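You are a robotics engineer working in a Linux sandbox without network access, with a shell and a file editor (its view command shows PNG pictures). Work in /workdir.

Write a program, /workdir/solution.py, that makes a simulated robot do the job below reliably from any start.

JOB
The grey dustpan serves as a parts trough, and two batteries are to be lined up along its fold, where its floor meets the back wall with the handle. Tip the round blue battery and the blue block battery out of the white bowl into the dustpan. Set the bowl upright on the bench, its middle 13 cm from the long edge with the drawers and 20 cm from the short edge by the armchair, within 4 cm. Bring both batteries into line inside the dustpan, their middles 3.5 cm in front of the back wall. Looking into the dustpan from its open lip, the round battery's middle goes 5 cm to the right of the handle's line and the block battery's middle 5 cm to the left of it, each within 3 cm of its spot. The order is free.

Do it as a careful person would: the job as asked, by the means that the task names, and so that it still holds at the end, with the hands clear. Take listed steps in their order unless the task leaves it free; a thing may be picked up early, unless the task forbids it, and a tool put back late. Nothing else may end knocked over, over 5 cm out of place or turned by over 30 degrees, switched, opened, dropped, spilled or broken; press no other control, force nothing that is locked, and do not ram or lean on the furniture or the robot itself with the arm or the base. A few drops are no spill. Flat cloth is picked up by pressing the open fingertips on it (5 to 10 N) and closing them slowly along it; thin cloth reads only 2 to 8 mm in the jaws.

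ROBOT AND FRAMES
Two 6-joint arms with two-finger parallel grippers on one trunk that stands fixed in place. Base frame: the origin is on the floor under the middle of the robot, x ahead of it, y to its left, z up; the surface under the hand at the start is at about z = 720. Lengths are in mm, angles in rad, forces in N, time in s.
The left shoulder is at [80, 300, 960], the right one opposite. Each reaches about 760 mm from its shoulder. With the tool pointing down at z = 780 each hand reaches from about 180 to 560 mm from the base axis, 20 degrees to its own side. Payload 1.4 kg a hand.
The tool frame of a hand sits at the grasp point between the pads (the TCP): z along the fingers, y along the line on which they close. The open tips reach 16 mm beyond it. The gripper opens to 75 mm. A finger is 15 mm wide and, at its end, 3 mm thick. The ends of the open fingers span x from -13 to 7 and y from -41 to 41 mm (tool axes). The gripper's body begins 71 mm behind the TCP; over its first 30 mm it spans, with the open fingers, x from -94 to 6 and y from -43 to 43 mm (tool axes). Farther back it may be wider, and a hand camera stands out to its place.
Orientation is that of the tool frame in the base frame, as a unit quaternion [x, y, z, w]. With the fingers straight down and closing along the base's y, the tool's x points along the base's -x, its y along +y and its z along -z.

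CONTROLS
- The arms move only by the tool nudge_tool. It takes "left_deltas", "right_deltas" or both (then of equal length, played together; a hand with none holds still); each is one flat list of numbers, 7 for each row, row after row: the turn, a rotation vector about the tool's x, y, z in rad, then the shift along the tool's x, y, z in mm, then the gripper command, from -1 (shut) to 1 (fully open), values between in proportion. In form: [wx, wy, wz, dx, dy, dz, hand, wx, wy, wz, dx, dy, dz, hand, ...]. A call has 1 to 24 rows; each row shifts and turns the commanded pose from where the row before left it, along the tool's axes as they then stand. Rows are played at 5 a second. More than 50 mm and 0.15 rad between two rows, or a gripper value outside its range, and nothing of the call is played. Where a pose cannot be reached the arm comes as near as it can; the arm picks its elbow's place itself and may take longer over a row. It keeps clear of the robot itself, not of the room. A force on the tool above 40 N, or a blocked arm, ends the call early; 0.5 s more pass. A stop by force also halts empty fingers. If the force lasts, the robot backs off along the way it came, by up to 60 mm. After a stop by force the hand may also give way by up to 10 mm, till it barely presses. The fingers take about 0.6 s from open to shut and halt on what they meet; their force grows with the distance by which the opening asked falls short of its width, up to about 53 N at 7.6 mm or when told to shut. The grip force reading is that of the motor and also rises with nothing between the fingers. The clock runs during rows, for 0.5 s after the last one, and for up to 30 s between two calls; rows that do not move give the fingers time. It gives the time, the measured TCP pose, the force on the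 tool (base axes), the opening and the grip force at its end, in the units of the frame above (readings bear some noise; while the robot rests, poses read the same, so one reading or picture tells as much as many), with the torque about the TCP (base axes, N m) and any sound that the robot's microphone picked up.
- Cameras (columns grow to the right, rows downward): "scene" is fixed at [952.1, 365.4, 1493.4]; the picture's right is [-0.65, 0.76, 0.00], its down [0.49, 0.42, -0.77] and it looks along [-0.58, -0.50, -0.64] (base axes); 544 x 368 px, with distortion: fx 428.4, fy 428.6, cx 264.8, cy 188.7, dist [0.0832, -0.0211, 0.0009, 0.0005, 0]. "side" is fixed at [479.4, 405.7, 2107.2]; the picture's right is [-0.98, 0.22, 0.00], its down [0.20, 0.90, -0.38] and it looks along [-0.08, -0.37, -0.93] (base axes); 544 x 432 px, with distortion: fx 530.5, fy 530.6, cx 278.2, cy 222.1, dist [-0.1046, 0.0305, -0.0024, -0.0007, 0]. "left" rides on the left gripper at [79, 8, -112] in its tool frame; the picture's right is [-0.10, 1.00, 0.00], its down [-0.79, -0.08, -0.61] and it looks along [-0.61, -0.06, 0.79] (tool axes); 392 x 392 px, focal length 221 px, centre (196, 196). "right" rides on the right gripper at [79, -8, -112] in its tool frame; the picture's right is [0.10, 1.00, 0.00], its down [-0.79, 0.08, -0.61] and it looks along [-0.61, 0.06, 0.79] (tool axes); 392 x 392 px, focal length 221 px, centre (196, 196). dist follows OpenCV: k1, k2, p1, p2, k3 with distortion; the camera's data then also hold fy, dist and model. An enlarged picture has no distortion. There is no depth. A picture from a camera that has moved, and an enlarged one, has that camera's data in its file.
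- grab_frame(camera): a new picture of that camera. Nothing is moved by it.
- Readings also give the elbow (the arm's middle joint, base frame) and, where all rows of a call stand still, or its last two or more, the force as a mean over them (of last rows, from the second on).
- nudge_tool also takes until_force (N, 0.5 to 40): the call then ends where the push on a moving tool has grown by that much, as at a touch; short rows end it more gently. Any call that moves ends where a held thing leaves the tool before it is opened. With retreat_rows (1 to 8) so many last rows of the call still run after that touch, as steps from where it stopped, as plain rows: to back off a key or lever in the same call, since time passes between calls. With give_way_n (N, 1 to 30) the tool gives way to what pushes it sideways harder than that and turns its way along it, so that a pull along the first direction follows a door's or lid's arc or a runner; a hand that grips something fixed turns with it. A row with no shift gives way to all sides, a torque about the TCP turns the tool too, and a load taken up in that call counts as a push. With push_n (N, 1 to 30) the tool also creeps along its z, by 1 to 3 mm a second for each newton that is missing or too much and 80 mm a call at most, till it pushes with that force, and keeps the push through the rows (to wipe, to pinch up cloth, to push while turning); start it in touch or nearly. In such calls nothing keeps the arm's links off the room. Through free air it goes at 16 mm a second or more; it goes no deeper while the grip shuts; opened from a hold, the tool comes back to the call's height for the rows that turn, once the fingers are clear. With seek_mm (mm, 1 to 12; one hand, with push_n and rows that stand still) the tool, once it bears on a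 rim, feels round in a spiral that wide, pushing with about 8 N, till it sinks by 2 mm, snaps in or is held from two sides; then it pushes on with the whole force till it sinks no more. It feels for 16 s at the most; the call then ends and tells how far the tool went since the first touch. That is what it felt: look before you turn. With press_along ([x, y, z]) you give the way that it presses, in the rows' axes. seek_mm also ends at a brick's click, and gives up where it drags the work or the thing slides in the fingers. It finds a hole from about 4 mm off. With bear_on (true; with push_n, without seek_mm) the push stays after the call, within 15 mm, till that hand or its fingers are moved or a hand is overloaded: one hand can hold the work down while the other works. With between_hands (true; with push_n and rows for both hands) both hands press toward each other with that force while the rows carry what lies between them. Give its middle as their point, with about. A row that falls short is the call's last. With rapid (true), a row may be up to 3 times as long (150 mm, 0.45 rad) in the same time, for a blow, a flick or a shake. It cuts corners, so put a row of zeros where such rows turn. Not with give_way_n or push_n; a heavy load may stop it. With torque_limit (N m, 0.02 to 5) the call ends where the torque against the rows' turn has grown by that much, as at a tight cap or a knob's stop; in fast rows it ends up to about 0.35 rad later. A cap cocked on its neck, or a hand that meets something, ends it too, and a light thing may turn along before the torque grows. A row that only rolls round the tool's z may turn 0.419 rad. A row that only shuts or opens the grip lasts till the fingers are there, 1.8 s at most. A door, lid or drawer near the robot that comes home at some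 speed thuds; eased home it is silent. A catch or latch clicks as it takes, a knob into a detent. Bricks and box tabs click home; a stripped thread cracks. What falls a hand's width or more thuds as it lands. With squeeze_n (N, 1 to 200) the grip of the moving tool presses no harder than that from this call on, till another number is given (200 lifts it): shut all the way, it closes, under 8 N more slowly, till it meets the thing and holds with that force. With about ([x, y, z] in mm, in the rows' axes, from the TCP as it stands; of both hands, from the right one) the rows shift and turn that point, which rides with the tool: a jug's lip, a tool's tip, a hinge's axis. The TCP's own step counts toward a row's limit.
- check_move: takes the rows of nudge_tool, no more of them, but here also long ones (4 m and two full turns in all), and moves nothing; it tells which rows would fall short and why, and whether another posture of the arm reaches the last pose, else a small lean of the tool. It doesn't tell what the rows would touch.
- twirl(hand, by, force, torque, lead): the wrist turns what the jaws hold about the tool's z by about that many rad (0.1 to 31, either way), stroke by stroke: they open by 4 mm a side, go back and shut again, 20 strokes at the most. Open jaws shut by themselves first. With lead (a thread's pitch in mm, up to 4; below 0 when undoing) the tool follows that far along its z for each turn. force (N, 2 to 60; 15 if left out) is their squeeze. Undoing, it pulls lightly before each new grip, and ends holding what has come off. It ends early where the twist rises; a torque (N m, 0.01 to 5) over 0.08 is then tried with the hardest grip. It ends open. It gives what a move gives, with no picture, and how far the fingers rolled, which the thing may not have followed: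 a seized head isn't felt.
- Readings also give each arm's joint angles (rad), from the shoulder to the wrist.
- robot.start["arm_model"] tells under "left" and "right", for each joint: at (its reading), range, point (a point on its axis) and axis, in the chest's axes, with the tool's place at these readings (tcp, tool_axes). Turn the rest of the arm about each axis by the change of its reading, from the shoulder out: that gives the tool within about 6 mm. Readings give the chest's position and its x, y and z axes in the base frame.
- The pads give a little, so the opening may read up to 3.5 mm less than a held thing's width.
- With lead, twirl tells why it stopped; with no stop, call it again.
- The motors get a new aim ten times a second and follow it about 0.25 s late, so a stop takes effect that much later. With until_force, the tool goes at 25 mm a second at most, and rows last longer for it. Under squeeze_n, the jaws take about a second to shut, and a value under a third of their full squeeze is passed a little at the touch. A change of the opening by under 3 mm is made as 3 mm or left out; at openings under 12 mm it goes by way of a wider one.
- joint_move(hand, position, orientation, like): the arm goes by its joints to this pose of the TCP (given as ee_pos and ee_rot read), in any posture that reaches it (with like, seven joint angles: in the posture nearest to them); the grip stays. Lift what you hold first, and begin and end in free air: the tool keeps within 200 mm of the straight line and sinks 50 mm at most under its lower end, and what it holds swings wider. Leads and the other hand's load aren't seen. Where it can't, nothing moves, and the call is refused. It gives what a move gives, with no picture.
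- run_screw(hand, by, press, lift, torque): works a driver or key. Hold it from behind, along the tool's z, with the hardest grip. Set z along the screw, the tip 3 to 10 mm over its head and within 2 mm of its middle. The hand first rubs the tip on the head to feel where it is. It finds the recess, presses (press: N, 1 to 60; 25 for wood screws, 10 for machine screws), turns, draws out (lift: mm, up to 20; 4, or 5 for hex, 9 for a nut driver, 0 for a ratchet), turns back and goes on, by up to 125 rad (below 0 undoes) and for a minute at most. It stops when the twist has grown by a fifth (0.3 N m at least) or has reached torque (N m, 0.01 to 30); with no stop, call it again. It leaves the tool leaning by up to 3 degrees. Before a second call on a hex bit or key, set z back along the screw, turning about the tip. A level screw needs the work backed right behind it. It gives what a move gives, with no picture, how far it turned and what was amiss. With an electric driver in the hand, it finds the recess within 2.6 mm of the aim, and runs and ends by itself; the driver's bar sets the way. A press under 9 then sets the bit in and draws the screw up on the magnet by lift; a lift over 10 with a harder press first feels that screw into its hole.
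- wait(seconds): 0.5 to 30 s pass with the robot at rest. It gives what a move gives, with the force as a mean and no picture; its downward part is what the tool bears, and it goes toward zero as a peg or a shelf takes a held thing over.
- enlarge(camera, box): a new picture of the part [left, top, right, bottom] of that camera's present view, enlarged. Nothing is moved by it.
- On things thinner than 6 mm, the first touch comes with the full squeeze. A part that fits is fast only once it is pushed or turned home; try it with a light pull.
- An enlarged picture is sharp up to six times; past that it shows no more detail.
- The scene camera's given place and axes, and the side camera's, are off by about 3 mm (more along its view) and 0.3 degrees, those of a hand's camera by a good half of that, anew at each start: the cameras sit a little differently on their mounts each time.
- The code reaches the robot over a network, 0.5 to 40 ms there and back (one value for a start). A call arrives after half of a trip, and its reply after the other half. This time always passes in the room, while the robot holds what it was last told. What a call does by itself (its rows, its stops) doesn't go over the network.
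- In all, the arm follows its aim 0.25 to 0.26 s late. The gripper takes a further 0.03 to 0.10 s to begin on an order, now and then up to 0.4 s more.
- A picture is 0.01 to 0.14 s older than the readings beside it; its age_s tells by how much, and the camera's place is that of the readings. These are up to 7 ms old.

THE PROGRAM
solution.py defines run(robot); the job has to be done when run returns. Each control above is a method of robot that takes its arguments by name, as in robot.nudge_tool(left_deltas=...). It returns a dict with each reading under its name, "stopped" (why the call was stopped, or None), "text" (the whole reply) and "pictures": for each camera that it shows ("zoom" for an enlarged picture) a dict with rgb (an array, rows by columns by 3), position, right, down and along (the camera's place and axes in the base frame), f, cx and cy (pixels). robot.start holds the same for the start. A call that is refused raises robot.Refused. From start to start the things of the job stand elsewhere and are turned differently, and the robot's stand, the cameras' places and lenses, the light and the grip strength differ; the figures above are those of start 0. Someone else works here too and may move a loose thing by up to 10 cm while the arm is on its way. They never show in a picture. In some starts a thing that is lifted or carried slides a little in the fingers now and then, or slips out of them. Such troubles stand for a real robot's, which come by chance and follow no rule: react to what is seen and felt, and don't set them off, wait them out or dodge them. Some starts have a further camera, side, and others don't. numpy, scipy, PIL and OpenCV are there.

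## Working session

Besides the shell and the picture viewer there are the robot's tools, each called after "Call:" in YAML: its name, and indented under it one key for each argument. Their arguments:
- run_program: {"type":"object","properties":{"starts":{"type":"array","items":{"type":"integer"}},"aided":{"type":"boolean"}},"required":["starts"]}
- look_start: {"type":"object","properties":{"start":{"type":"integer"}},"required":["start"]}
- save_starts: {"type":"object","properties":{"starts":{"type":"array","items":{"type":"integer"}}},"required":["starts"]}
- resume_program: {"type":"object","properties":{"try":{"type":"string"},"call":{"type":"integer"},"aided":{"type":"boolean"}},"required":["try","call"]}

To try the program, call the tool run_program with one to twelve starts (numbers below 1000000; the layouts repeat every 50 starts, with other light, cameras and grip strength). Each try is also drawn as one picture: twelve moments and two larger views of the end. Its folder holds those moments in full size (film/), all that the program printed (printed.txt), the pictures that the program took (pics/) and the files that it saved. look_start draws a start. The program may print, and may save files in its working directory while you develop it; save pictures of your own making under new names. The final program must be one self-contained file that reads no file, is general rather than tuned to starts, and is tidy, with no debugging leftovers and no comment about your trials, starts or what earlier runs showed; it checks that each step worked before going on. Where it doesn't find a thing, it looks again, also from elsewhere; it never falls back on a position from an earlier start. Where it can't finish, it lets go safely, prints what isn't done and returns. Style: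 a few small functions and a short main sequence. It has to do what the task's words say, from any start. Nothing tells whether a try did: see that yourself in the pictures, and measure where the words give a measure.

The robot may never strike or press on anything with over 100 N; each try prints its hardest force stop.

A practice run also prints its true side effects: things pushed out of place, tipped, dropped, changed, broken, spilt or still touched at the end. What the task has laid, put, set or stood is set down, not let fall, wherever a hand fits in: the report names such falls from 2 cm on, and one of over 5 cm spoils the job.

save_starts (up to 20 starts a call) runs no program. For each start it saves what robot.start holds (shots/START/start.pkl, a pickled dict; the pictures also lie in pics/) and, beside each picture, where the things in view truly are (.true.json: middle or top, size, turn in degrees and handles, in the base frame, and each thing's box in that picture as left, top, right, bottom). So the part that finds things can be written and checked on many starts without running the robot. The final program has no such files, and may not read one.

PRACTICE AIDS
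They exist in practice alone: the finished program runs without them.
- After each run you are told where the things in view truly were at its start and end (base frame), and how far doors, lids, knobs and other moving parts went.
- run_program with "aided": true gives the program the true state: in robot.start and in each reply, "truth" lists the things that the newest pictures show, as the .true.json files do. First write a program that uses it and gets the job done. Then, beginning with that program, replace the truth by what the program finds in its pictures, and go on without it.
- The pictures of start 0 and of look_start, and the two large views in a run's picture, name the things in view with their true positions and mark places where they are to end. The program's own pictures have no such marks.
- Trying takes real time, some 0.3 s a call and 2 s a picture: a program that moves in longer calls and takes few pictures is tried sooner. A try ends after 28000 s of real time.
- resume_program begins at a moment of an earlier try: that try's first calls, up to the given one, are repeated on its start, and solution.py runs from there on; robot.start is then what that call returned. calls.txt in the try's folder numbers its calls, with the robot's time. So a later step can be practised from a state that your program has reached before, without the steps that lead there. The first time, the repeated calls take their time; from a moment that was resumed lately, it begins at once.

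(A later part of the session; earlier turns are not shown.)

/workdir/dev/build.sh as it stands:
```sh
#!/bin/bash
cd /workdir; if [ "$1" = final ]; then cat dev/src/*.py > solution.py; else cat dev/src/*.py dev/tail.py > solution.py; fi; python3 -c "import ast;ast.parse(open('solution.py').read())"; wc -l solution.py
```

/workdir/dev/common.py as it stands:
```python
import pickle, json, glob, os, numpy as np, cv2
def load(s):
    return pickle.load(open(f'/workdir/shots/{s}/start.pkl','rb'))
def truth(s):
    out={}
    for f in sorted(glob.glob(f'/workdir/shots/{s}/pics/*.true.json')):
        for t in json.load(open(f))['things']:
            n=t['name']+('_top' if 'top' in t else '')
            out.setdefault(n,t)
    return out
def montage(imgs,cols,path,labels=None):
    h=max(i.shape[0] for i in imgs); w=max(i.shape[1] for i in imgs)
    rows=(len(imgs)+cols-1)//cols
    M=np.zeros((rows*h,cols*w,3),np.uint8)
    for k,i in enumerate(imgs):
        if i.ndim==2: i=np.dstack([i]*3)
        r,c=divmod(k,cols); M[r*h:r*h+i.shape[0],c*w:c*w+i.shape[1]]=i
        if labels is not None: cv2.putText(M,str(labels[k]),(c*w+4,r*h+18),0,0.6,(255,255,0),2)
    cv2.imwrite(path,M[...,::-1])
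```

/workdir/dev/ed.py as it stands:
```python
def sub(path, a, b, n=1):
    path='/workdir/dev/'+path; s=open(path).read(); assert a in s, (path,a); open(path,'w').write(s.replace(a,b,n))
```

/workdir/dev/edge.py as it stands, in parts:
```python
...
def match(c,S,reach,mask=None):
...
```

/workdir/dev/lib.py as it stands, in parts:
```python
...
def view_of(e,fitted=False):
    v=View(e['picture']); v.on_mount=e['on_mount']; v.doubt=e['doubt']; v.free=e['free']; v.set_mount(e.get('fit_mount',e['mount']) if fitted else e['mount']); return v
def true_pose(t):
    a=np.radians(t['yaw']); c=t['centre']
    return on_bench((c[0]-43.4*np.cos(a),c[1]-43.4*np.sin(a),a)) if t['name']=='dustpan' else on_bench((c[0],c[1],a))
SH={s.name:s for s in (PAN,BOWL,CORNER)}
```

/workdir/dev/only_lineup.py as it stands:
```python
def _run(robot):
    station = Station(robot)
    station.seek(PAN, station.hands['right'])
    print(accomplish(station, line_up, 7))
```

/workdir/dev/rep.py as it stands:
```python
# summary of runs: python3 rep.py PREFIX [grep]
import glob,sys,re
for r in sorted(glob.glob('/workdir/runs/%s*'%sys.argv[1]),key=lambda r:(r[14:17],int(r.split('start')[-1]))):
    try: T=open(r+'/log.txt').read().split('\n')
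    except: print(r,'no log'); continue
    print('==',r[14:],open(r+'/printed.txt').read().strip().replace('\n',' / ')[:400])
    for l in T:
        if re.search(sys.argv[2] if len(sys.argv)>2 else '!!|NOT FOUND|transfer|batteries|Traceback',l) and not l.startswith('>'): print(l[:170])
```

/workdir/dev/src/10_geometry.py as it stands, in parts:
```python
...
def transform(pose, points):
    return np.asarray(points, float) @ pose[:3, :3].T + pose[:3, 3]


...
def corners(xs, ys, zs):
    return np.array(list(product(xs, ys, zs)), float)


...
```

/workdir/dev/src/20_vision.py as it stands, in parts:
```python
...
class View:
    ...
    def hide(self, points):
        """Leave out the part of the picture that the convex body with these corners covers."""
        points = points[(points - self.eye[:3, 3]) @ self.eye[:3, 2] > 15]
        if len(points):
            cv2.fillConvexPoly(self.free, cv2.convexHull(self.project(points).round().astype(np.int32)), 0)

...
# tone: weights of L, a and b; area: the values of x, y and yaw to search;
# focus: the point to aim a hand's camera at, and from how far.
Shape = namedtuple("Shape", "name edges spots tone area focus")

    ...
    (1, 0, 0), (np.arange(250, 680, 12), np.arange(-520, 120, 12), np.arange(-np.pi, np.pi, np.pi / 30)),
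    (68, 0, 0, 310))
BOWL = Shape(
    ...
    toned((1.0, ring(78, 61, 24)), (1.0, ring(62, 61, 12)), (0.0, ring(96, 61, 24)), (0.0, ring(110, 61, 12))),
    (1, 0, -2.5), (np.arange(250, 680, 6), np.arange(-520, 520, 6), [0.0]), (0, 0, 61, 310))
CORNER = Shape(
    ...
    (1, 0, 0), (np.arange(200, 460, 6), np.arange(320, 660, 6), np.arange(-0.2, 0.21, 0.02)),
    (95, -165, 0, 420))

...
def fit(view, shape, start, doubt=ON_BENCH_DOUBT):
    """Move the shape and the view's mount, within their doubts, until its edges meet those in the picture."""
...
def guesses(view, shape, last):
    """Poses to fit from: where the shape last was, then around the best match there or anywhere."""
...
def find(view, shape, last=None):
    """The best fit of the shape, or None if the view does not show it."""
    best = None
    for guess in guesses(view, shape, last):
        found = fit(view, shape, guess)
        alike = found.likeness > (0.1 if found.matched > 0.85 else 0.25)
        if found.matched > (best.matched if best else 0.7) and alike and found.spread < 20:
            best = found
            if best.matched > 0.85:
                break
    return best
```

```bash
cd /workdir/dev; for r in 023_start53 022_start13; do grep -n -B2 -m1 "> line_up" ../runs/$r/log.txt | cut -c1-150; done; sed -n 95,110p ../runs/023_start53/calls.txt | tr '\n' ';'; echo; sed -n 95,112p ../runs/022_start13/calls.txt | tr '\n' ';'; python3 rep.py 023_start39 'NOT FOUND|spot bowl' | head -20; ./build.sh; cat only_lineup.py >> ../solution.py
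```

```text
158-#21 look left  t=-1 bow(440,295,751|-158,0) dus(460,-258,752|90,0) aa (461,-292,730|-1,56) blo(476,-217,732|-3,90)
159-   spot bench corner [318. 491.] -0.3 err  [ 0.93  0.78 13.35] err [-0. -1.  2.] [ 1.4 -2.7  0.3]
160:> line_up
151-#19 look left  t=-1 bow(452,278,751|-100,0) dus(460,-258,752|90,0) aa (450,-285,730|168,4) blo(509,-250,732|-102,90)
152-   spot bench corner [315. 497.] -0.3 err  [ 0.93  0.78 12.61] err [ 0.  0. -3.] [-0.7  2.7 -0.1]
153:> line_up
95 134.0 s nudge_tool;96 135.6 s nudge_tool;97 136.7 s nudge_tool;98 137.6 s nudge_tool;99 138.7 s nudge_tool;100 139.7 s nudge_tool;101 140.6 s nudge_tool;102 141.5 s nudge_tool;103 142.4 s nudge_tool;104 143.4 s nudge_tool;105 144.3 s nudge_tool;106 145.2 s nudge_tool;107 146.2 s nudge_tool;108 147.1 s nudge_tool;109 148.0 s nudge_tool;110 148.9 s nudge_tool;
95 134.6 s nudge_tool;96 135.6 s nudge_tool;97 136.7 s nudge_tool;98 137.6 s nudge_tool;99 138.6 s nudge_tool;100 139.5 s nudge_tool;101 140.4 s nudge_tool;102 141.4 s nudge_tool;103 142.3 s nudge_tool;104 143.3 s nudge_tool;105 144.2 s nudge_tool;106 145.1 s nudge_tool;107 146.3 s nudge_tool;108 147.8 s nudge_tool;109 149.3 s nudge_tool;110 150.5 s nudge_tool;111 154.4 s nudge_tool;112 154.4 s grab_frame;== 023_start39 Done.
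   spot bowl [400. 190.] 0.0 err [4. 8.] [0.94 0.86 5.81]
   spot bowl NOT FOUND
   spot bowl [400. 190.] 0.0 err [4. 8.] [0.94 0.88 5.82]
   spot bowl NOT FOUND
   spot bowl [400. 190.] 0.0 err [4. 8.] [0.94 0.89 5.82]
   spot bowl NOT FOUND
   spot bowl [400. 190.] 0.0 err [4. 8.] [0.94 0.89 5.81]
   spot bowl [395. 181.] 0.0 err [-1. -1.] [0.95 0.68 7.85] err [ 1.  0. -3.] [1.  0.1 0.4]
   spot bowl [390. 166.] 0.0 err [ -6. -16.] [0.81 0.55 8.01] err [ 1. -0. -9.] [-0.8  1.5  0.3]
   spot bowl [457.  83.] 0.0 err [-1. -2.] [0.91 0.71 7.36] err [ 0. -0. -2.] [0.9 0.5 0.3]
   spot bowl [462.  76.] 0.0 err [ 4. -9.] [0.92 0.59 7.47] err [ 0.  1. -3.] [-0.5  3.  -0.1]
   spot bowl [455.  80.] 0.0 err [-3. -5.] [0.88 0.64 7.77] err [ 1.  1. -5.] [ 0.2  2.8 -0.1]
1184 solution.py
```

```bash
cd /workdir/dev; for r in 023_start53 022_start13; do grep -v nudge ../runs/$r/calls.txt | sed -n 20,26p | tr '\n' ';'; echo; done; grep -n "^#\|spot" ../runs/023_start39/log.txt | head -30 | cut -c1-170
```

```text
80 113.8 s grab_frame;82 116.9 s grab_frame;86 123.8 s grab_frame;117 158.3 s grab_frame;120 164.0 s grab_frame;121 164.1 s enlarge;123 166.3 s grab_frame;
85 121.4 s grab_frame;112 154.4 s grab_frame;115 159.7 s grab_frame;116 159.8 s enlarge;120 165.2 s grab_frame;121 165.3 s enlarge;156 201.8 s grab_frame;
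4:#0 look left  t=-1 bow(396,182,751|81,0) dus(460,-208,752|90,0) aa (376,185,732|81,0) blo(411,180,749|81,0)
5:   spot bench corner [323. 539.] 0.5 err  [ 0.93  0.8  15.14] err [0. 0. 0.] [-0.9  2.6 -0.1]
7:#1 look scene  t=-1 bow(396,182,751|81,0) dus(460,-208,752|90,0) aa (376,185,732|81,0) blo(411,180,749|81,0)
8:   spot bowl [400. 190.] 0.0 err [4. 8.] [0.94 0.86 5.81]
10:#2 look scene  t=-1 bow(396,182,751|81,0) dus(460,-208,752|90,0) aa (376,185,732|81,0) blo(411,180,749|81,0)
11:   spot dustpan [ 461. -249.] 89.9 err [1. 3.] [0.96 0.88 6.44]
13:#3 look right  t=-1 bow(396,182,751|81,0) dus(460,-208,752|90,0) aa (376,185,732|81,0) blo(411,180,749|81,0)
14:   spot dustpan [ 455. -255.] 88.0 err [-5. -3.] [0.89 0.57 7.63] err [ 0.  0. -2.] [ 1.7 -0.6  0.4]
16:#4 look right  t=-1 bow(396,182,751|81,0) dus(460,-208,752|90,0) aa (376,185,732|81,0) blo(411,180,749|81,0)
17:   spot bowl NOT FOUND
18:#5 look scene  t=-1 bow(396,182,751|81,0) dus(460,-208,752|90,0) aa (376,185,732|81,0) blo(411,180,749|81,0)
19:   spot bowl [400. 190.] 0.0 err [4. 8.] [0.94 0.88 5.82]
21:#6 look right  t=-1 bow(396,182,751|81,0) dus(460,-208,752|90,0) aa (376,185,732|81,0) blo(411,180,749|81,0)
22:   spot bowl NOT FOUND
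23:#7 look scene  t=-1 bow(396,182,751|81,0) dus(460,-208,752|90,0) aa (376,185,732|81,0) blo(411,180,749|81,0)
24:   spot bowl [400. 190.] 0.0 err [4. 8.] [0.94 0.89 5.82]
26:#8 look right  t=-1 bow(396,182,751|81,0) dus(460,-208,752|90,0) aa (376,185,732|81,0) blo(411,180,749|81,0)
27:   spot bowl NOT FOUND
28:#9 look scene  t=-1 bow(396,182,751|81,0) dus(460,-208,752|90,0) aa (376,185,732|81,0) blo(411,180,749|81,0)
29:   spot bowl [400. 190.] 0.0 err [4. 8.] [0.94 0.89 5.81]
31:#10 look right  t=-1 bow(396,182,751|81,0) dus(460,-208,752|90,0) aa (376,185,732|81,0) blo(411,180,749|81,0)
32:   spot bowl [395. 181.] 0.0 err [-1. -1.] [0.95 0.68 7.85] err [ 1.  0. -3.] [1.  0.1 0.4]
33:#11 look right [138, 29, 218, 109] t=-1 bow(396,182,751|81,0) dus(460,-208,752|90,0) aa (376,185,732|81,0) blo(411,180,749|81,0)
39:#12 look right  t=-1 bow(396,182,751|81,0) dus(460,-208,752|90,0) aa (376,185,732|81,0) blo(411,180,749|81,0)
40:   spot bowl [390. 166.] 0.0 err [ -6. -16.] [0.81 0.55 8.01] err [ 1. -0. -9.] [-0.8  1.5  0.3]
47:#13 look scene  t=-1 bow(394,181,752|77,2) dus(460,-208,752|90,0) aa (392,182,733|77,147) blo(407,177,750|77,2)
55:#14 look scene  t=-1 bow(391,192,760|77,4) dus(460,-208,752|90,0) aa (388,192,741|77,156) blo(405,187,757|77,4)
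65:#15 look scene  t=-1 bow(469,-54,783|3,29) dus(460,-208,752|90,0) aa (468,-59,759|-3,35) blo(466,-91,758|-2,83)
100:#16 look right  t=-1 bow(458,85,751|78,0) dus(460,-208,752|90,0) aa (565,-177,731|107,142) blo(459,-159,733|-2,90)
101:   spot dustpan [ 456. -259.] 87.8 err [-4. -8.] [0.86 0.56 7.61] err [ 1.  0. -2.] [ 1.  -0.6  0.4]
```

```bash
cd /workdir/dev; cat v3.py; cat t13.py; python3 v3.py 023_start39:4 023_start39:8 023_start39:10
```

```text
# python3 v3.py RUN:idx ...  -> a.png ; idx may be 'z' for first zoom
from lib import *
ims=[];lab=[]
for a in sys.argv[1:]:
    r,i=a.split(':'); L=logs(r)
    i=[k for k,e in enumerate(L) if e['box']][int(i[1:] or 0)] if i[0]=='z' else int(i); e=L[i]; v=view_of(e,True)
    im=v.picture['rgb'].copy(); im[v.free==0]=(im[v.free==0]*.7).astype(np.uint8)+np.uint8([0,25,0])
    if 'shape' in e: im=paint(v,transform(e['fit_pose'],SH[e['shape']].edges[:,:3]),im=im)
    for b in e.get('batteries',[])[-2:]:
        b=Battery(*b); im=paint(v,transform(b.pose,skin(b.name,b.size)[2][:,:3]),im=im,col=(255,255,0) if b.name=='round' else (0,255,0))
    ims.append(cv2.resize(im,(392,392)) if im.shape[0]!=392 else im); lab.append(r.replace('_start','/')+'#%d'%i)
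montage(ims,min(4,len(ims)),'a.png',lab)
# refit all logged views in which the shape was not found
from lib import *
import re
for r in sorted(glob.glob('/workdir/runs/'+sys.argv[1]+'*')):
    T=open(r+'/log.txt').read().split('\n'); L=None; n=0
    for i,l in enumerate(T):
        if 'NOT FOUND' in l:
            n+=1
            if n>3: break
            k=int(re.match(r'#(\d+)',[x for x in T[:i] if x.startswith('#')][-1]).group(1)); L=L or logs(r.split('/')[-1]); e=L[k]; v=view_of(e)
            name=l.split('spot ')[1].split(' NOT')[0]; sh=SH[name]; last=e['known'].get(name)
            if last is None: print(r[14:],k,name,'no last'); continue
            f=fit(v,sh,last); g=find(v,sh,last)
            print(r[14:],k,name,np.round(f[2:],2),(f.pose-true_pose(e['truth'][name]))[:2,3].round(),'find',g and np.round(g[2:],2))
```

View /workdir/dev/a.png

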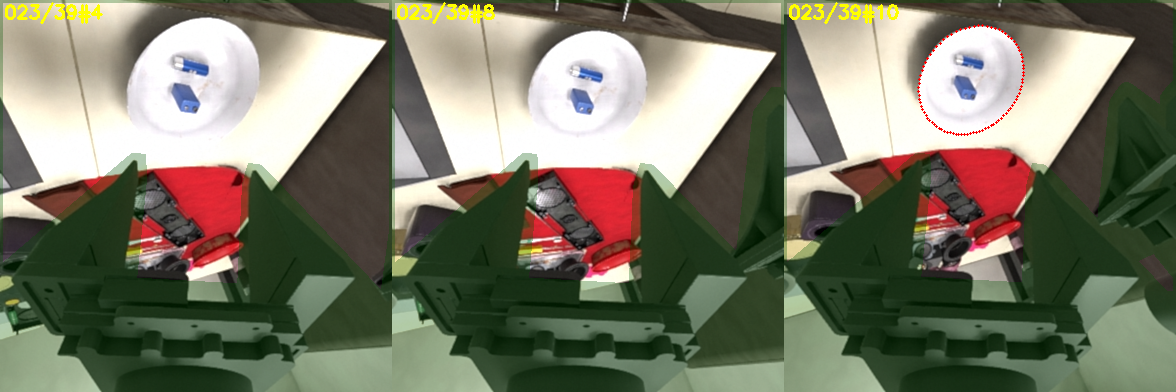

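Call:
resume_program:
  try: "023_start53"
  call: 117
  aided: true

```text
start 53: the program ran to its end; ended at 253 s after 82 calls; force stops 0; side effects: none; picture: runs/024_start53/film.png
truly, at the start (base frame, mm): bowl middle [426.0, 110.0, 751.0], turned 166.0 degrees; dustpan middle [460.0, -258.0, 752.0], turned 90.0 degrees; aa battery middle [421.0, 91.0, 732.0], turned 166.0 degrees; dustpan top [460.0, -220.0, 725.0], turned 90.0 degrees; block battery middle [430.0, 124.0, 749.0], turned 166.0 degrees
truly, at the end (base frame, mm): bowl middle [440.0, 295.0, 751.0], turned -158.0 degrees; dustpan middle [459.0, -259.0, 752.0], turned 90.0 degrees; aa battery middle [410.0, -264.0, 731.0], turned 0.0 degrees; dustpan top [459.0, -221.0, 725.0], turned 90.0 degrees; block battery middle [505.0, -267.0, 732.0], turned 89.0 degrees; speaker panel middle [642.0, -340.0, 732.0], turned -102.0 degrees; speaker cabinet middle [715.0, -158.0, 760.0], turned -122.0 degrees; middle bench drawer middle [498.0, -295.0, 586.0], slid to 0.0 (shut 0.0, open 330.0); jar lid middle [786.0, -248.0, 786.0], turned -90.0 degrees; towel middle [703.0, -41.0, 730.0], its own corners [[802.0, 46.0, 724.0], [818.0, -102.0, 723.0], [607.0, -127.0, 723.0], [583.0, -28.0, 724.0]], 43% lying open; jar middle [786.0, -248.0, 754.0], turned -90.0 degrees
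truly, parts that move: middle bench drawer slides from 0 (shut) to 330 (open) mm: 0 at the start, 0 to 0 on the way, 0 at the end; left bench drawer slides from 0 (shut) to 330 (open) mm: 0 at the start, 0 to 0 on the way, 0 at the end
True
```

```bash
cd /workdir/dev; python3 t13.py 023; python3 t13.py 022;  python3 rep.py 024 'batteries|transfer|seen|!!'
```

```text
023_start30 1 bowl no last
023_start39 4 bowl [0.67 0.58 7.43] [0. 1.] find None
023_start39 6 bowl [0.62 0.54 7.93] [-3.  2.] find None
023_start39 8 bowl [0.67 0.59 7.72] [-3.  1.] find None
023_start53 15 bowl [ 0.36 -0.1   9.12] [  1. -81.] find None
023_start53 16 bowl [ 0.28 -0.07  8.51] [ -4. -92.] find None
023_start53 36 dustpan [0.81 0.18 6.94] [-2. -6.] find None
022_start17 4 bowl [0.25 0.24 5.74] [11.  4.] find None
== 024_start53 True
   batteries block 18 (83,-17|-2) s=1396 round 14 (6,-1|87) s=574 true aa[ 9 -1 10] bl[ 84 -16  12]
   transfer round w 50 o 70 room 3.2 merit 31.7 lean 0.42 -> (35,50|89) n 6 h 11
   seen round (9,-2|89) s=419 true aa[ 9 -1 10] bl[ 84 -16  12]
   batteries block 18 (87,-19|-1) s=1257 round 14 (38,47|90) s=372 true aa[38 49 10] bl[ 84 -17  12]
   transfer block w 48 o 68 room 7.0 merit 18.0 lean 0.00 -> (35,-50|89) n 17 h 11
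   seen block (85,-18|-3) s=1461 true aa[38 49 10] bl[ 84 -17  12]
   batteries block 18 (34,-45|-90) s=1313 round 14 (37,47|89) s=378 true aa[38 49 11] bl[ 35 -46  12]
```

Call:
resume_program:
  try: "022_start13"
  call: 112
  aided: true

```text
start 13: the program ran to its end; ended at 265 s after 103 calls; force stops 0; side effects: none; picture: runs/025_start13/film.png
truly, at the start (base frame, mm): bowl middle [402.0, 80.0, 751.0], turned -96.0 degrees; dustpan middle [460.0, -258.0, 752.0], turned 90.0 degrees; aa battery middle [422.0, 77.0, 732.0], turned -96.0 degrees; dustpan top [460.0, -220.0, 725.0], turned 90.0 degrees; block battery middle [387.0, 82.0, 749.0], turned -96.0 degrees
truly, at the end (base frame, mm): bowl middle [452.0, 278.0, 751.0], turned -100.0 degrees; dustpan middle [459.0, -259.0, 752.0], turned 90.0 degrees; aa battery middle [410.0, -274.0, 731.0], turned -179.0 degrees; dustpan top [459.0, -221.0, 725.0], turned 90.0 degrees; block battery middle [506.0, -263.0, 732.0], turned -89.0 degrees; speaker panel middle [642.0, -340.0, 732.0], turned -102.0 degrees; speaker cabinet middle [715.0, -158.0, 760.0], turned -122.0 degrees; middle bench drawer middle [498.0, -295.0, 586.0], slid to 0.0 (shut 0.0, open 330.0); jar lid middle [786.0, -248.0, 786.0], turned -90.0 degrees; towel middle [703.0, -41.0, 730.0], its own corners [[802.0, 46.0, 724.0], [818.0, -102.0, 723.0], [607.0, -127.0, 723.0], [583.0, -28.0, 724.0]], 43% lying open; jar middle [786.0, -248.0, 754.0], turned -90.0 degrees
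truly, parts that move: middle bench drawer slides from 0 (shut) to 330 (open) mm: 0 at the start, 0 to 0 on the way, 0 at the end; left bench drawer slides from 0 (shut) to 330 (open) mm: 0 at the start, 0 to 0 on the way, 0 at the end
line_up: the fingers missed the round battery
True
```

```bash
cd /workdir/dev; python3 rep.py 025 'batteries|transfer|seen|!!|touched|open'; cat t22.py | head -30
```

```text
== 025_start13 line_up: the fingers missed the round battery / True
   batteries block 18 (48,-53|78) s=1380 round 14 (13,10|-101) s=499 true aa[16 10 10] bl[ 51 -49  12]
   transfer round w 50 o 70 room 1.8 merit 30.3 lean 0.42 -> (35,50|-90) n 5 h 13
      open 70 -> 69.9
   seen round (14,11|-102) s=546 true aa[16 10 10] bl[ 51 -49  12]
   touched [ 2.  3. 11.]
      open 0 -> 0.0
      open 25 -> 25.1
      open 75 -> 74.9
   batteries block 18 (49,-28|76) s=1369 round 14 (9,4|-100) s=501 true aa[13  4 10] bl[ 53 -25  12]
   transfer round w 50 o 70 room 0.6 merit 25.2 lean 0.42 -> (35,50|-90) n 6 h 13
      open 70 -> 69.5
   seen round (10,5|-98) s=523 true aa[13  4 10] bl[ 53 -25  12]
   touched [ 2.  3. 10.]
      open 0 -> 48.6
   touched [ 1. -2. 11.]
      open 62 -> 61.6
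      open 75 -> 74.9
   batteries block 18 (51,-30|78) s=1292 round 14 (29,49|-89) s=507 true aa[29 50 10] bl[ 51 -26  12]
   transfer block w 48 o 68 room 7.0 merit 18.0 lean 0.00 -> (35,-50|89) n 5 h 11
      open 68 -> 67.6
   seen block (49,-29|76) s=1431 true aa[29 50 10] bl[ 51 -26  12]
   touched [-0. -1. -0.]
      open 0 -> 47.5
   touched [ 0. -0.  2.]
      open 60 -> 60.4
      open 75 -> 74.5
   batteries block 18 (40,-51|-89) s=1279 round 14 (29,49|-89) s=510 true aa[28 49 11] bl[ 39 -47  12]
# hand-camera fits under several priors
from lib import *
import re
D=[(4,.04),(7,.04),(7,.055),(10,.055)]; R={}
for r in sorted(glob.glob('/workdir/runs/022*/log.pkl')):
    for k,e in enumerate(pickle.load(open(r,'rb'))):
        if e['box'] or e['camera'] not in('left','right'): continue
        name=e.get('shape','bowl')
        if name not in e['truth'] or name not in e['known']: continue
        v=view_of(e); o=[]
        for d in D:
            v.doubt=np.repeat(d,3); f=find(v,SH[name],e['known'][name])
            o.append((f.matched,apart(f.pose,true_pose(e['truth'][name])),abs(difference(v.mount,f.mount)[2])) if f else (0,np.nan,np.nan))
        R.setdefault((name,e['tag']),[]).append(o)
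for k,v in R.items():
    v=np.array(v); print(k,len(v),'min matched',v[...,0].min(0),'mean',v[...,0].mean(0),'err',np.nanmean(v[...,1],0),np.nanmax(v[...,1],0),'dz',np.nanmax(v[...,2],0))
```

```bash
cd /workdir/dev; cat > t27.py <<'E'
# false positives: hide the true thing, list the best false fits
from lib import *
rng=np.random.default_rng(int(sys.argv[1])); R=sorted(glob.glob('/workdir/runs/02[23]*/log.pkl')); out=[]
for r in R[int(sys.argv[1])::2]:
    L=[e for e in pickle.load(open(r,'rb')) if not e['box']]
    for k in rng.choice(len(L),7,replace=False):
        e=L[k]
        for name in ('bowl','dustpan'):
            v=view_of(e); v.free=v.free.copy()
            if name in e['truth']:
                P=true_pose(e['truth'][name]); v.hide(transform(P,corners((-95,95),(-95,95),(0,75)) if name=='bowl' else corners((-130,220),(-130,130),(0,60))))
            last=e['known'].get(name)
            if name=='dustpan' and last is None: continue
            for g in guesses(v,SH[name],last if name=='dustpan' or rng.random()<.5 else None):
                f=fit(v,SH[name],g)
                if f.spread<20: out.append((f.matched+.5*f.likeness,f.matched,f.likeness,name,e['camera'],r[14:26]))
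for o in sorted(out,reverse=True)[:8]: print(np.round(o[:3],2),*o[3:])
print(len(out))
E
(timeout 550 python3 t27.py 0 > o1.txt & timeout 550 python3 t27.py 1 > o2.txt; wait); cat o1.txt o2.txt
```

```text
[0.92 0.71 0.42] bowl left 023_start30/
[0.9  0.74 0.32] bowl right 023_start30/
[0.9  0.69 0.41] bowl left 023_start30/
[0.9  0.69 0.41] bowl left 023_start30/
[0.87 0.76 0.21] bowl left 023_start30/
[0.87 0.7  0.33] bowl left 023_start36/
[0.86 0.67 0.4 ] bowl left 023_start39/
[0.86 0.7  0.33] bowl left 023_start36/
933
[0.94 0.86 0.16] dustpan left 022_start37/
[0.93 0.84 0.18] bowl left 022_start37/
[0.91 0.91 0.  ] dustpan left 023_start53/
[0.91 0.91 0.  ] dustpan left 023_start53/
[0.91 0.91 0.  ] dustpan left 023_start53/
[0.91 0.91 0.  ] dustpan left 023_start53/
[0.91 0.91 0.  ] dustpan left 023_start53/
[0.91 0.91 0.  ] dustpan left 023_start53/
955
```

```bash
cd /workdir/dev; sed -i 's/^for o in sorted(out,reverse=True)\[:8\].*/for o in sorted([o for o in out if o[1]>.5],key=lambda o:-o[2])[:8]: print(np.round(o[:3],2),*o[3:])/' t27.py; (timeout 550 python3 t27.py 0 > o1.txt & timeout 550 python3 t27.py 1 > o2.txt; wait); cat o1.txt o2.txt; grep -h "spot bowl \[" ../runs/02[23]*/log.txt | sed 's/.*\] \[\(0[^]]*\)\].*/\1/' | awk '{print $1,$2}' | sort -k2 -n | head -12 | tr '\n' ';'
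```

```text
[0.78 0.51 0.55] bowl scene 022_start27/
[0.8  0.53 0.55] bowl scene 022_start27/
[0.77 0.51 0.54] bowl scene 022_start27/
[0.92 0.71 0.42] bowl left 023_start30/
[0.72 0.51 0.42] dustpan scene 023_start51/
[0.9  0.69 0.41] bowl left 023_start30/
[0.76 0.55 0.41] bowl left 023_start36/
[0.9  0.69 0.41] bowl left 023_start30/
933
[0.79 0.51 0.56] bowl scene 023_start29/
[0.79 0.51 0.56] bowl scene 023_start29/
[0.81 0.53 0.56] bowl scene 023_start29/
[0.73 0.51 0.45] bowl scene 022_start32/
[0.73 0.51 0.45] bowl scene 022_start32/
[0.72 0.51 0.43] bowl left 023_start53/
[0.75 0.55 0.41] bowl left 022_start17/
[0.83 0.63 0.41] bowl left 023_start53/
955
0.86 0.47;0.85 0.48;0.9 0.5;0.87 0.51;0.87 0.52;0.91 0.52;0.91 0.53;0.84 0.54;0.94 0.54;0.95 0.54;0.81 0.55;0.92 0.55;
```

```bash
cd /workdir/dev; for n in "bowl" "dustpan" "bench corner"; do echo "== $n"; grep -h "spot $n \[" ../runs/0{11,12,21,22,23,24,25}*/log.txt | sed 's/ err \[[^]]*\] \[[^]]*\]$//' | sed 's/.*\[ *\([^]]*\)\]$/\1/' | awk '{print $1,$2}' > o1.txt; wc -l < o1.txt; sort -k2 -n o1.txt | head -14 | tr '\n' ';'; echo; sort -k1 -n o1.txt | head -10 | tr '\n' ';'; echo; done;  grep -h "watch" ../runs/02[23]*/log.txt | grep -v ">" | sed 's/.*\] \[/[/' | sort | head -8
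```

```text
== bowl
291
1.6 -2.8;-0.4 -2.7;1. -2.7;0.9 -2.6;1.1 -2.6;0.2 -2.2;-0.9 -2.;-0.1 -1.8;-0.8 -1.7;-1.2 -1.7;-0.9 -1.4;1. -1.4;-2.5 -1.1;-2.8 -1.1;
-2.9 3.4;-2.8 -1.1;-2.5 -1.1;-2.5 2.3;-2.3 0.4;-1.9 -0.9;-1.7 2.5;-1.6 0.9;-1.6 2.2;-1.5 -0.7;
== dustpan
474
0.1 -2.7;1.3 -2.7;2. -2.;0.5 -1.8;-0.7 -1.7;-1. -1.7;3.5 -1.6;3.6 -1.5;-2.7 -1.4;0.2 -1.4;4. -1.4;-2.8 -1.3;-2.1 -1.2;-3. -1.1;
-3.4 3.6;-3.3 3.;-3.3 3.2;-3.3 3.3;-3.3 3.3;-3.2 3.1;-3.2 3.1;-3.2 3.2;-3.1 3.1;-3.1 3.1;
== bench corner
147
-0.9 -2.2;-0.1 -2.;-0.9 -2.;-0.7 -1.7;-2.2 -1.6;-0.7 -1.4;-1.1 -1.4;-1.8 -1.2;-2.6 -1.1;-0.8 -0.7;-1. -0.7;-0.3 -0.3;-0.3 -0.1;1.4 -0.1;
-2.8 0.2;-2.6 -1.1;-2.2 -1.6;-1.8 -1.2;-1.1 -1.4;-1.1 0.4;-1. -0.7;-0.9 -2.;-0.9 -2.2;-0.8 -0.7;
[0.83 0.85 5.83]
[0.83 0.85 5.83]
[0.87 0.53 5.96]
[0.87 0.79 5.87]
[0.87 0.79 5.87]
[0.88 0.54 5.91]
[0.88 0.79 5.81]
[0.88 0.79 5.81]grep: ../runs/021*/log.txt: No such file or directory
grep: ../runs/021*/log.txt: No such file or directory
grep: ../runs/021*/log.txt: No such file or directory
```

```bash
cd /workdir/dev; cat > t28.py <<'E'
import glob,re,sys,numpy as np
R={}
for f in glob.glob('/workdir/runs/%s*/log.txt'%sys.argv[1]):
    cam=None
    for l in open(f):
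        m=re.match(r'#\d+ look (\w+)',l)
        if m: cam=m.group(1)
        m=re.match(r'\s+spot (\D+) \[.*?\[ *(0\.\d+) +(-?[01]\.\d*) +([\d.]+) *\]',l)
        if m: R.setdefault((m.group(1),cam in('left','right')),[]).append((float(m.group(2)),float(m.group(3))))
for k,v in sorted(R.items()):
    v=np.array(v); print(k,len(v),'low likeness',v[v[:,1].argsort()[:6]].tolist(),'low match',v[v[:,0].argsort()[:5]].tolist())
E
python3 t28.py '0[12][1-5]'
```

```text
('bench corner', True) 147 low likeness [[0.93, 0.66], [0.91, 0.67], [0.92, 0.68], [0.92, 0.68], [0.89, 0.68], [0.93, 0.71]] low match [[0.89, 0.68], [0.91, 0.67], [0.92, 0.73], [0.92, 0.75], [0.92, 0.78]]
('bowl', False) 77 low likeness [[0.85, 0.48], [0.93, 0.69], [0.89, 0.78], [0.92, 0.8], [0.91, 0.83], [0.94, 0.83]] low match [[0.82, 0.85], [0.85, 0.93], [0.85, 0.48], [0.85, 0.91], [0.86, 0.91]]
('bowl', True) 214 low likeness [[0.94, 0.45], [0.86, 0.47], [0.87, 0.51], [0.87, 0.52], [0.91, 0.52], [0.89, 0.53]] low match [[0.71, 0.56], [0.74, 0.67], [0.75, 0.6], [0.75, 0.61], [0.77, 0.67]]
('dustpan', False) 38 low likeness [[0.84, 0.68], [0.95, 0.7], [0.92, 0.71], [0.92, 0.71], [0.92, 0.72], [0.96, 0.74]] low match [[0.83, 0.85], [0.84, 0.68], [0.87, 0.77], [0.87, 0.77], [0.9, 0.8]]
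('dustpan', True) 458 low likeness [[0.91, 0.16], [0.88, 0.18], [0.88, 0.18], [0.91, 0.19], [0.94, 0.2], [0.94, 0.2]] low match [[0.75, 0.39], [0.76, 0.44], [0.76, 0.42], [0.78, 0.39], [0.79, 0.38]]
```

```bash
cd /workdir/dev; sed -i "s/^for o in sorted(\[o for o in out if o\[1\]>.5\].*/for o in sorted([o for o in out if o[1]>.6 and o[3]=='dustpan' and o[4]!='left'],key=lambda o:-o[2])[:6]: print(np.round(o[:3],2),*o[3:])/; s/for name in ('bowl','dustpan')/for name in ('dustpan',)/; s/len(L),7/len(L),12/" t27.py; (timeout 550 python3 t27.py 0 > o1.txt & timeout 550 python3 t27.py 1 > o2.txt; wait); cat o1.txt o2.txt
```

```text
[1.11 0.85 0.51] dustpan right 023_start34/
[1.11 0.86 0.51] dustpan right 023_start34/
[1.11 0.86 0.51] dustpan right 023_start34/
[1.11 0.86 0.51] dustpan right 023_start34/
[1.11 0.86 0.51] dustpan right 023_start34/
[1.06 0.81 0.49] dustpan right 023_start34/
701
[1.02 0.84 0.36] dustpan right 022_start17/
[1.02 0.84 0.36] dustpan right 022_start17/
[1.03 0.85 0.36] dustpan right 022_start17/
[0.75 0.62 0.25] dustpan right 023_start29/
[0.75 0.64 0.21] dustpan right 023_start31/
[0.72 0.62 0.2 ] dustpan right 023_start31/
672
```

```bash
cd /workdir/dev; python3 - <<'E'
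from ed import sub
f='src/20_vision.py'
sub(f,'''# focus: the point to aim a hand's camera at, and from how far.
Shape = namedtuple("Shape", "name edges spots tone area focus")''','''# focus: the point to aim a hand's camera at, and from how far;
# least: the share of matched edges and the likeness that a fit must reach.
Shape = namedtuple("Shape", "name edges spots tone area focus least")''')
sub(f,"    (68, 0, 0, 310))","    (68, 0, 0, 310), (0.7, 0.12))")
sub(f,"[0.0]), (0, 0, 61, 310))","[0.0]),\n    (0, 0, 61, 310), (0.6, 0.42))")
sub(f,"    (95, -165, 0, 420))","    (95, -165, 0, 420), (0.7, 0.4))")
sub(f,'''    best = None
    for guess in guesses(view, shape, last):
        found = fit(view, shape, guess)
        alike = found.likeness > (0.1 if found.matched > 0.85 else 0.25)
        if found.matched > (best.matched if best else 0.7) and alike and found.spread < 20:
            best = found
            if best.matched > 0.85:
                break
    return best''','''    best, (matched, alike) = None, shape.least
    for guess in guesses(view, shape, last):
        found = fit(view, shape, guess)
        if found.matched > matched and found.likeness > alike and found.spread < 20:
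            best, matched = found, found.matched
        if matched > 0.85:
            break
    return best''')
E
./build.sh; python3 t13.py 023
```

```text
1185 solution.py
023_start30 1 bowl no last
023_start39 4 bowl [0.67 0.58 7.43] [0. 1.] find [0.67 0.58 7.43]
023_start39 6 bowl [0.62 0.54 7.93] [-3.  2.] find [0.62 0.54 7.93]
023_start39 8 bowl [0.67 0.59 7.72] [-3.  1.] find [0.67 0.59 7.72]
023_start53 15 bowl [ 0.36 -0.1   9.12] [  1. -81.] find None
023_start53 16 bowl [ 0.28 -0.07  8.51] [ -4. -92.] find None
023_start53 36 dustpan [0.81 0.18 6.94] [-2. -6.] find [0.81 0.18 6.94]
```

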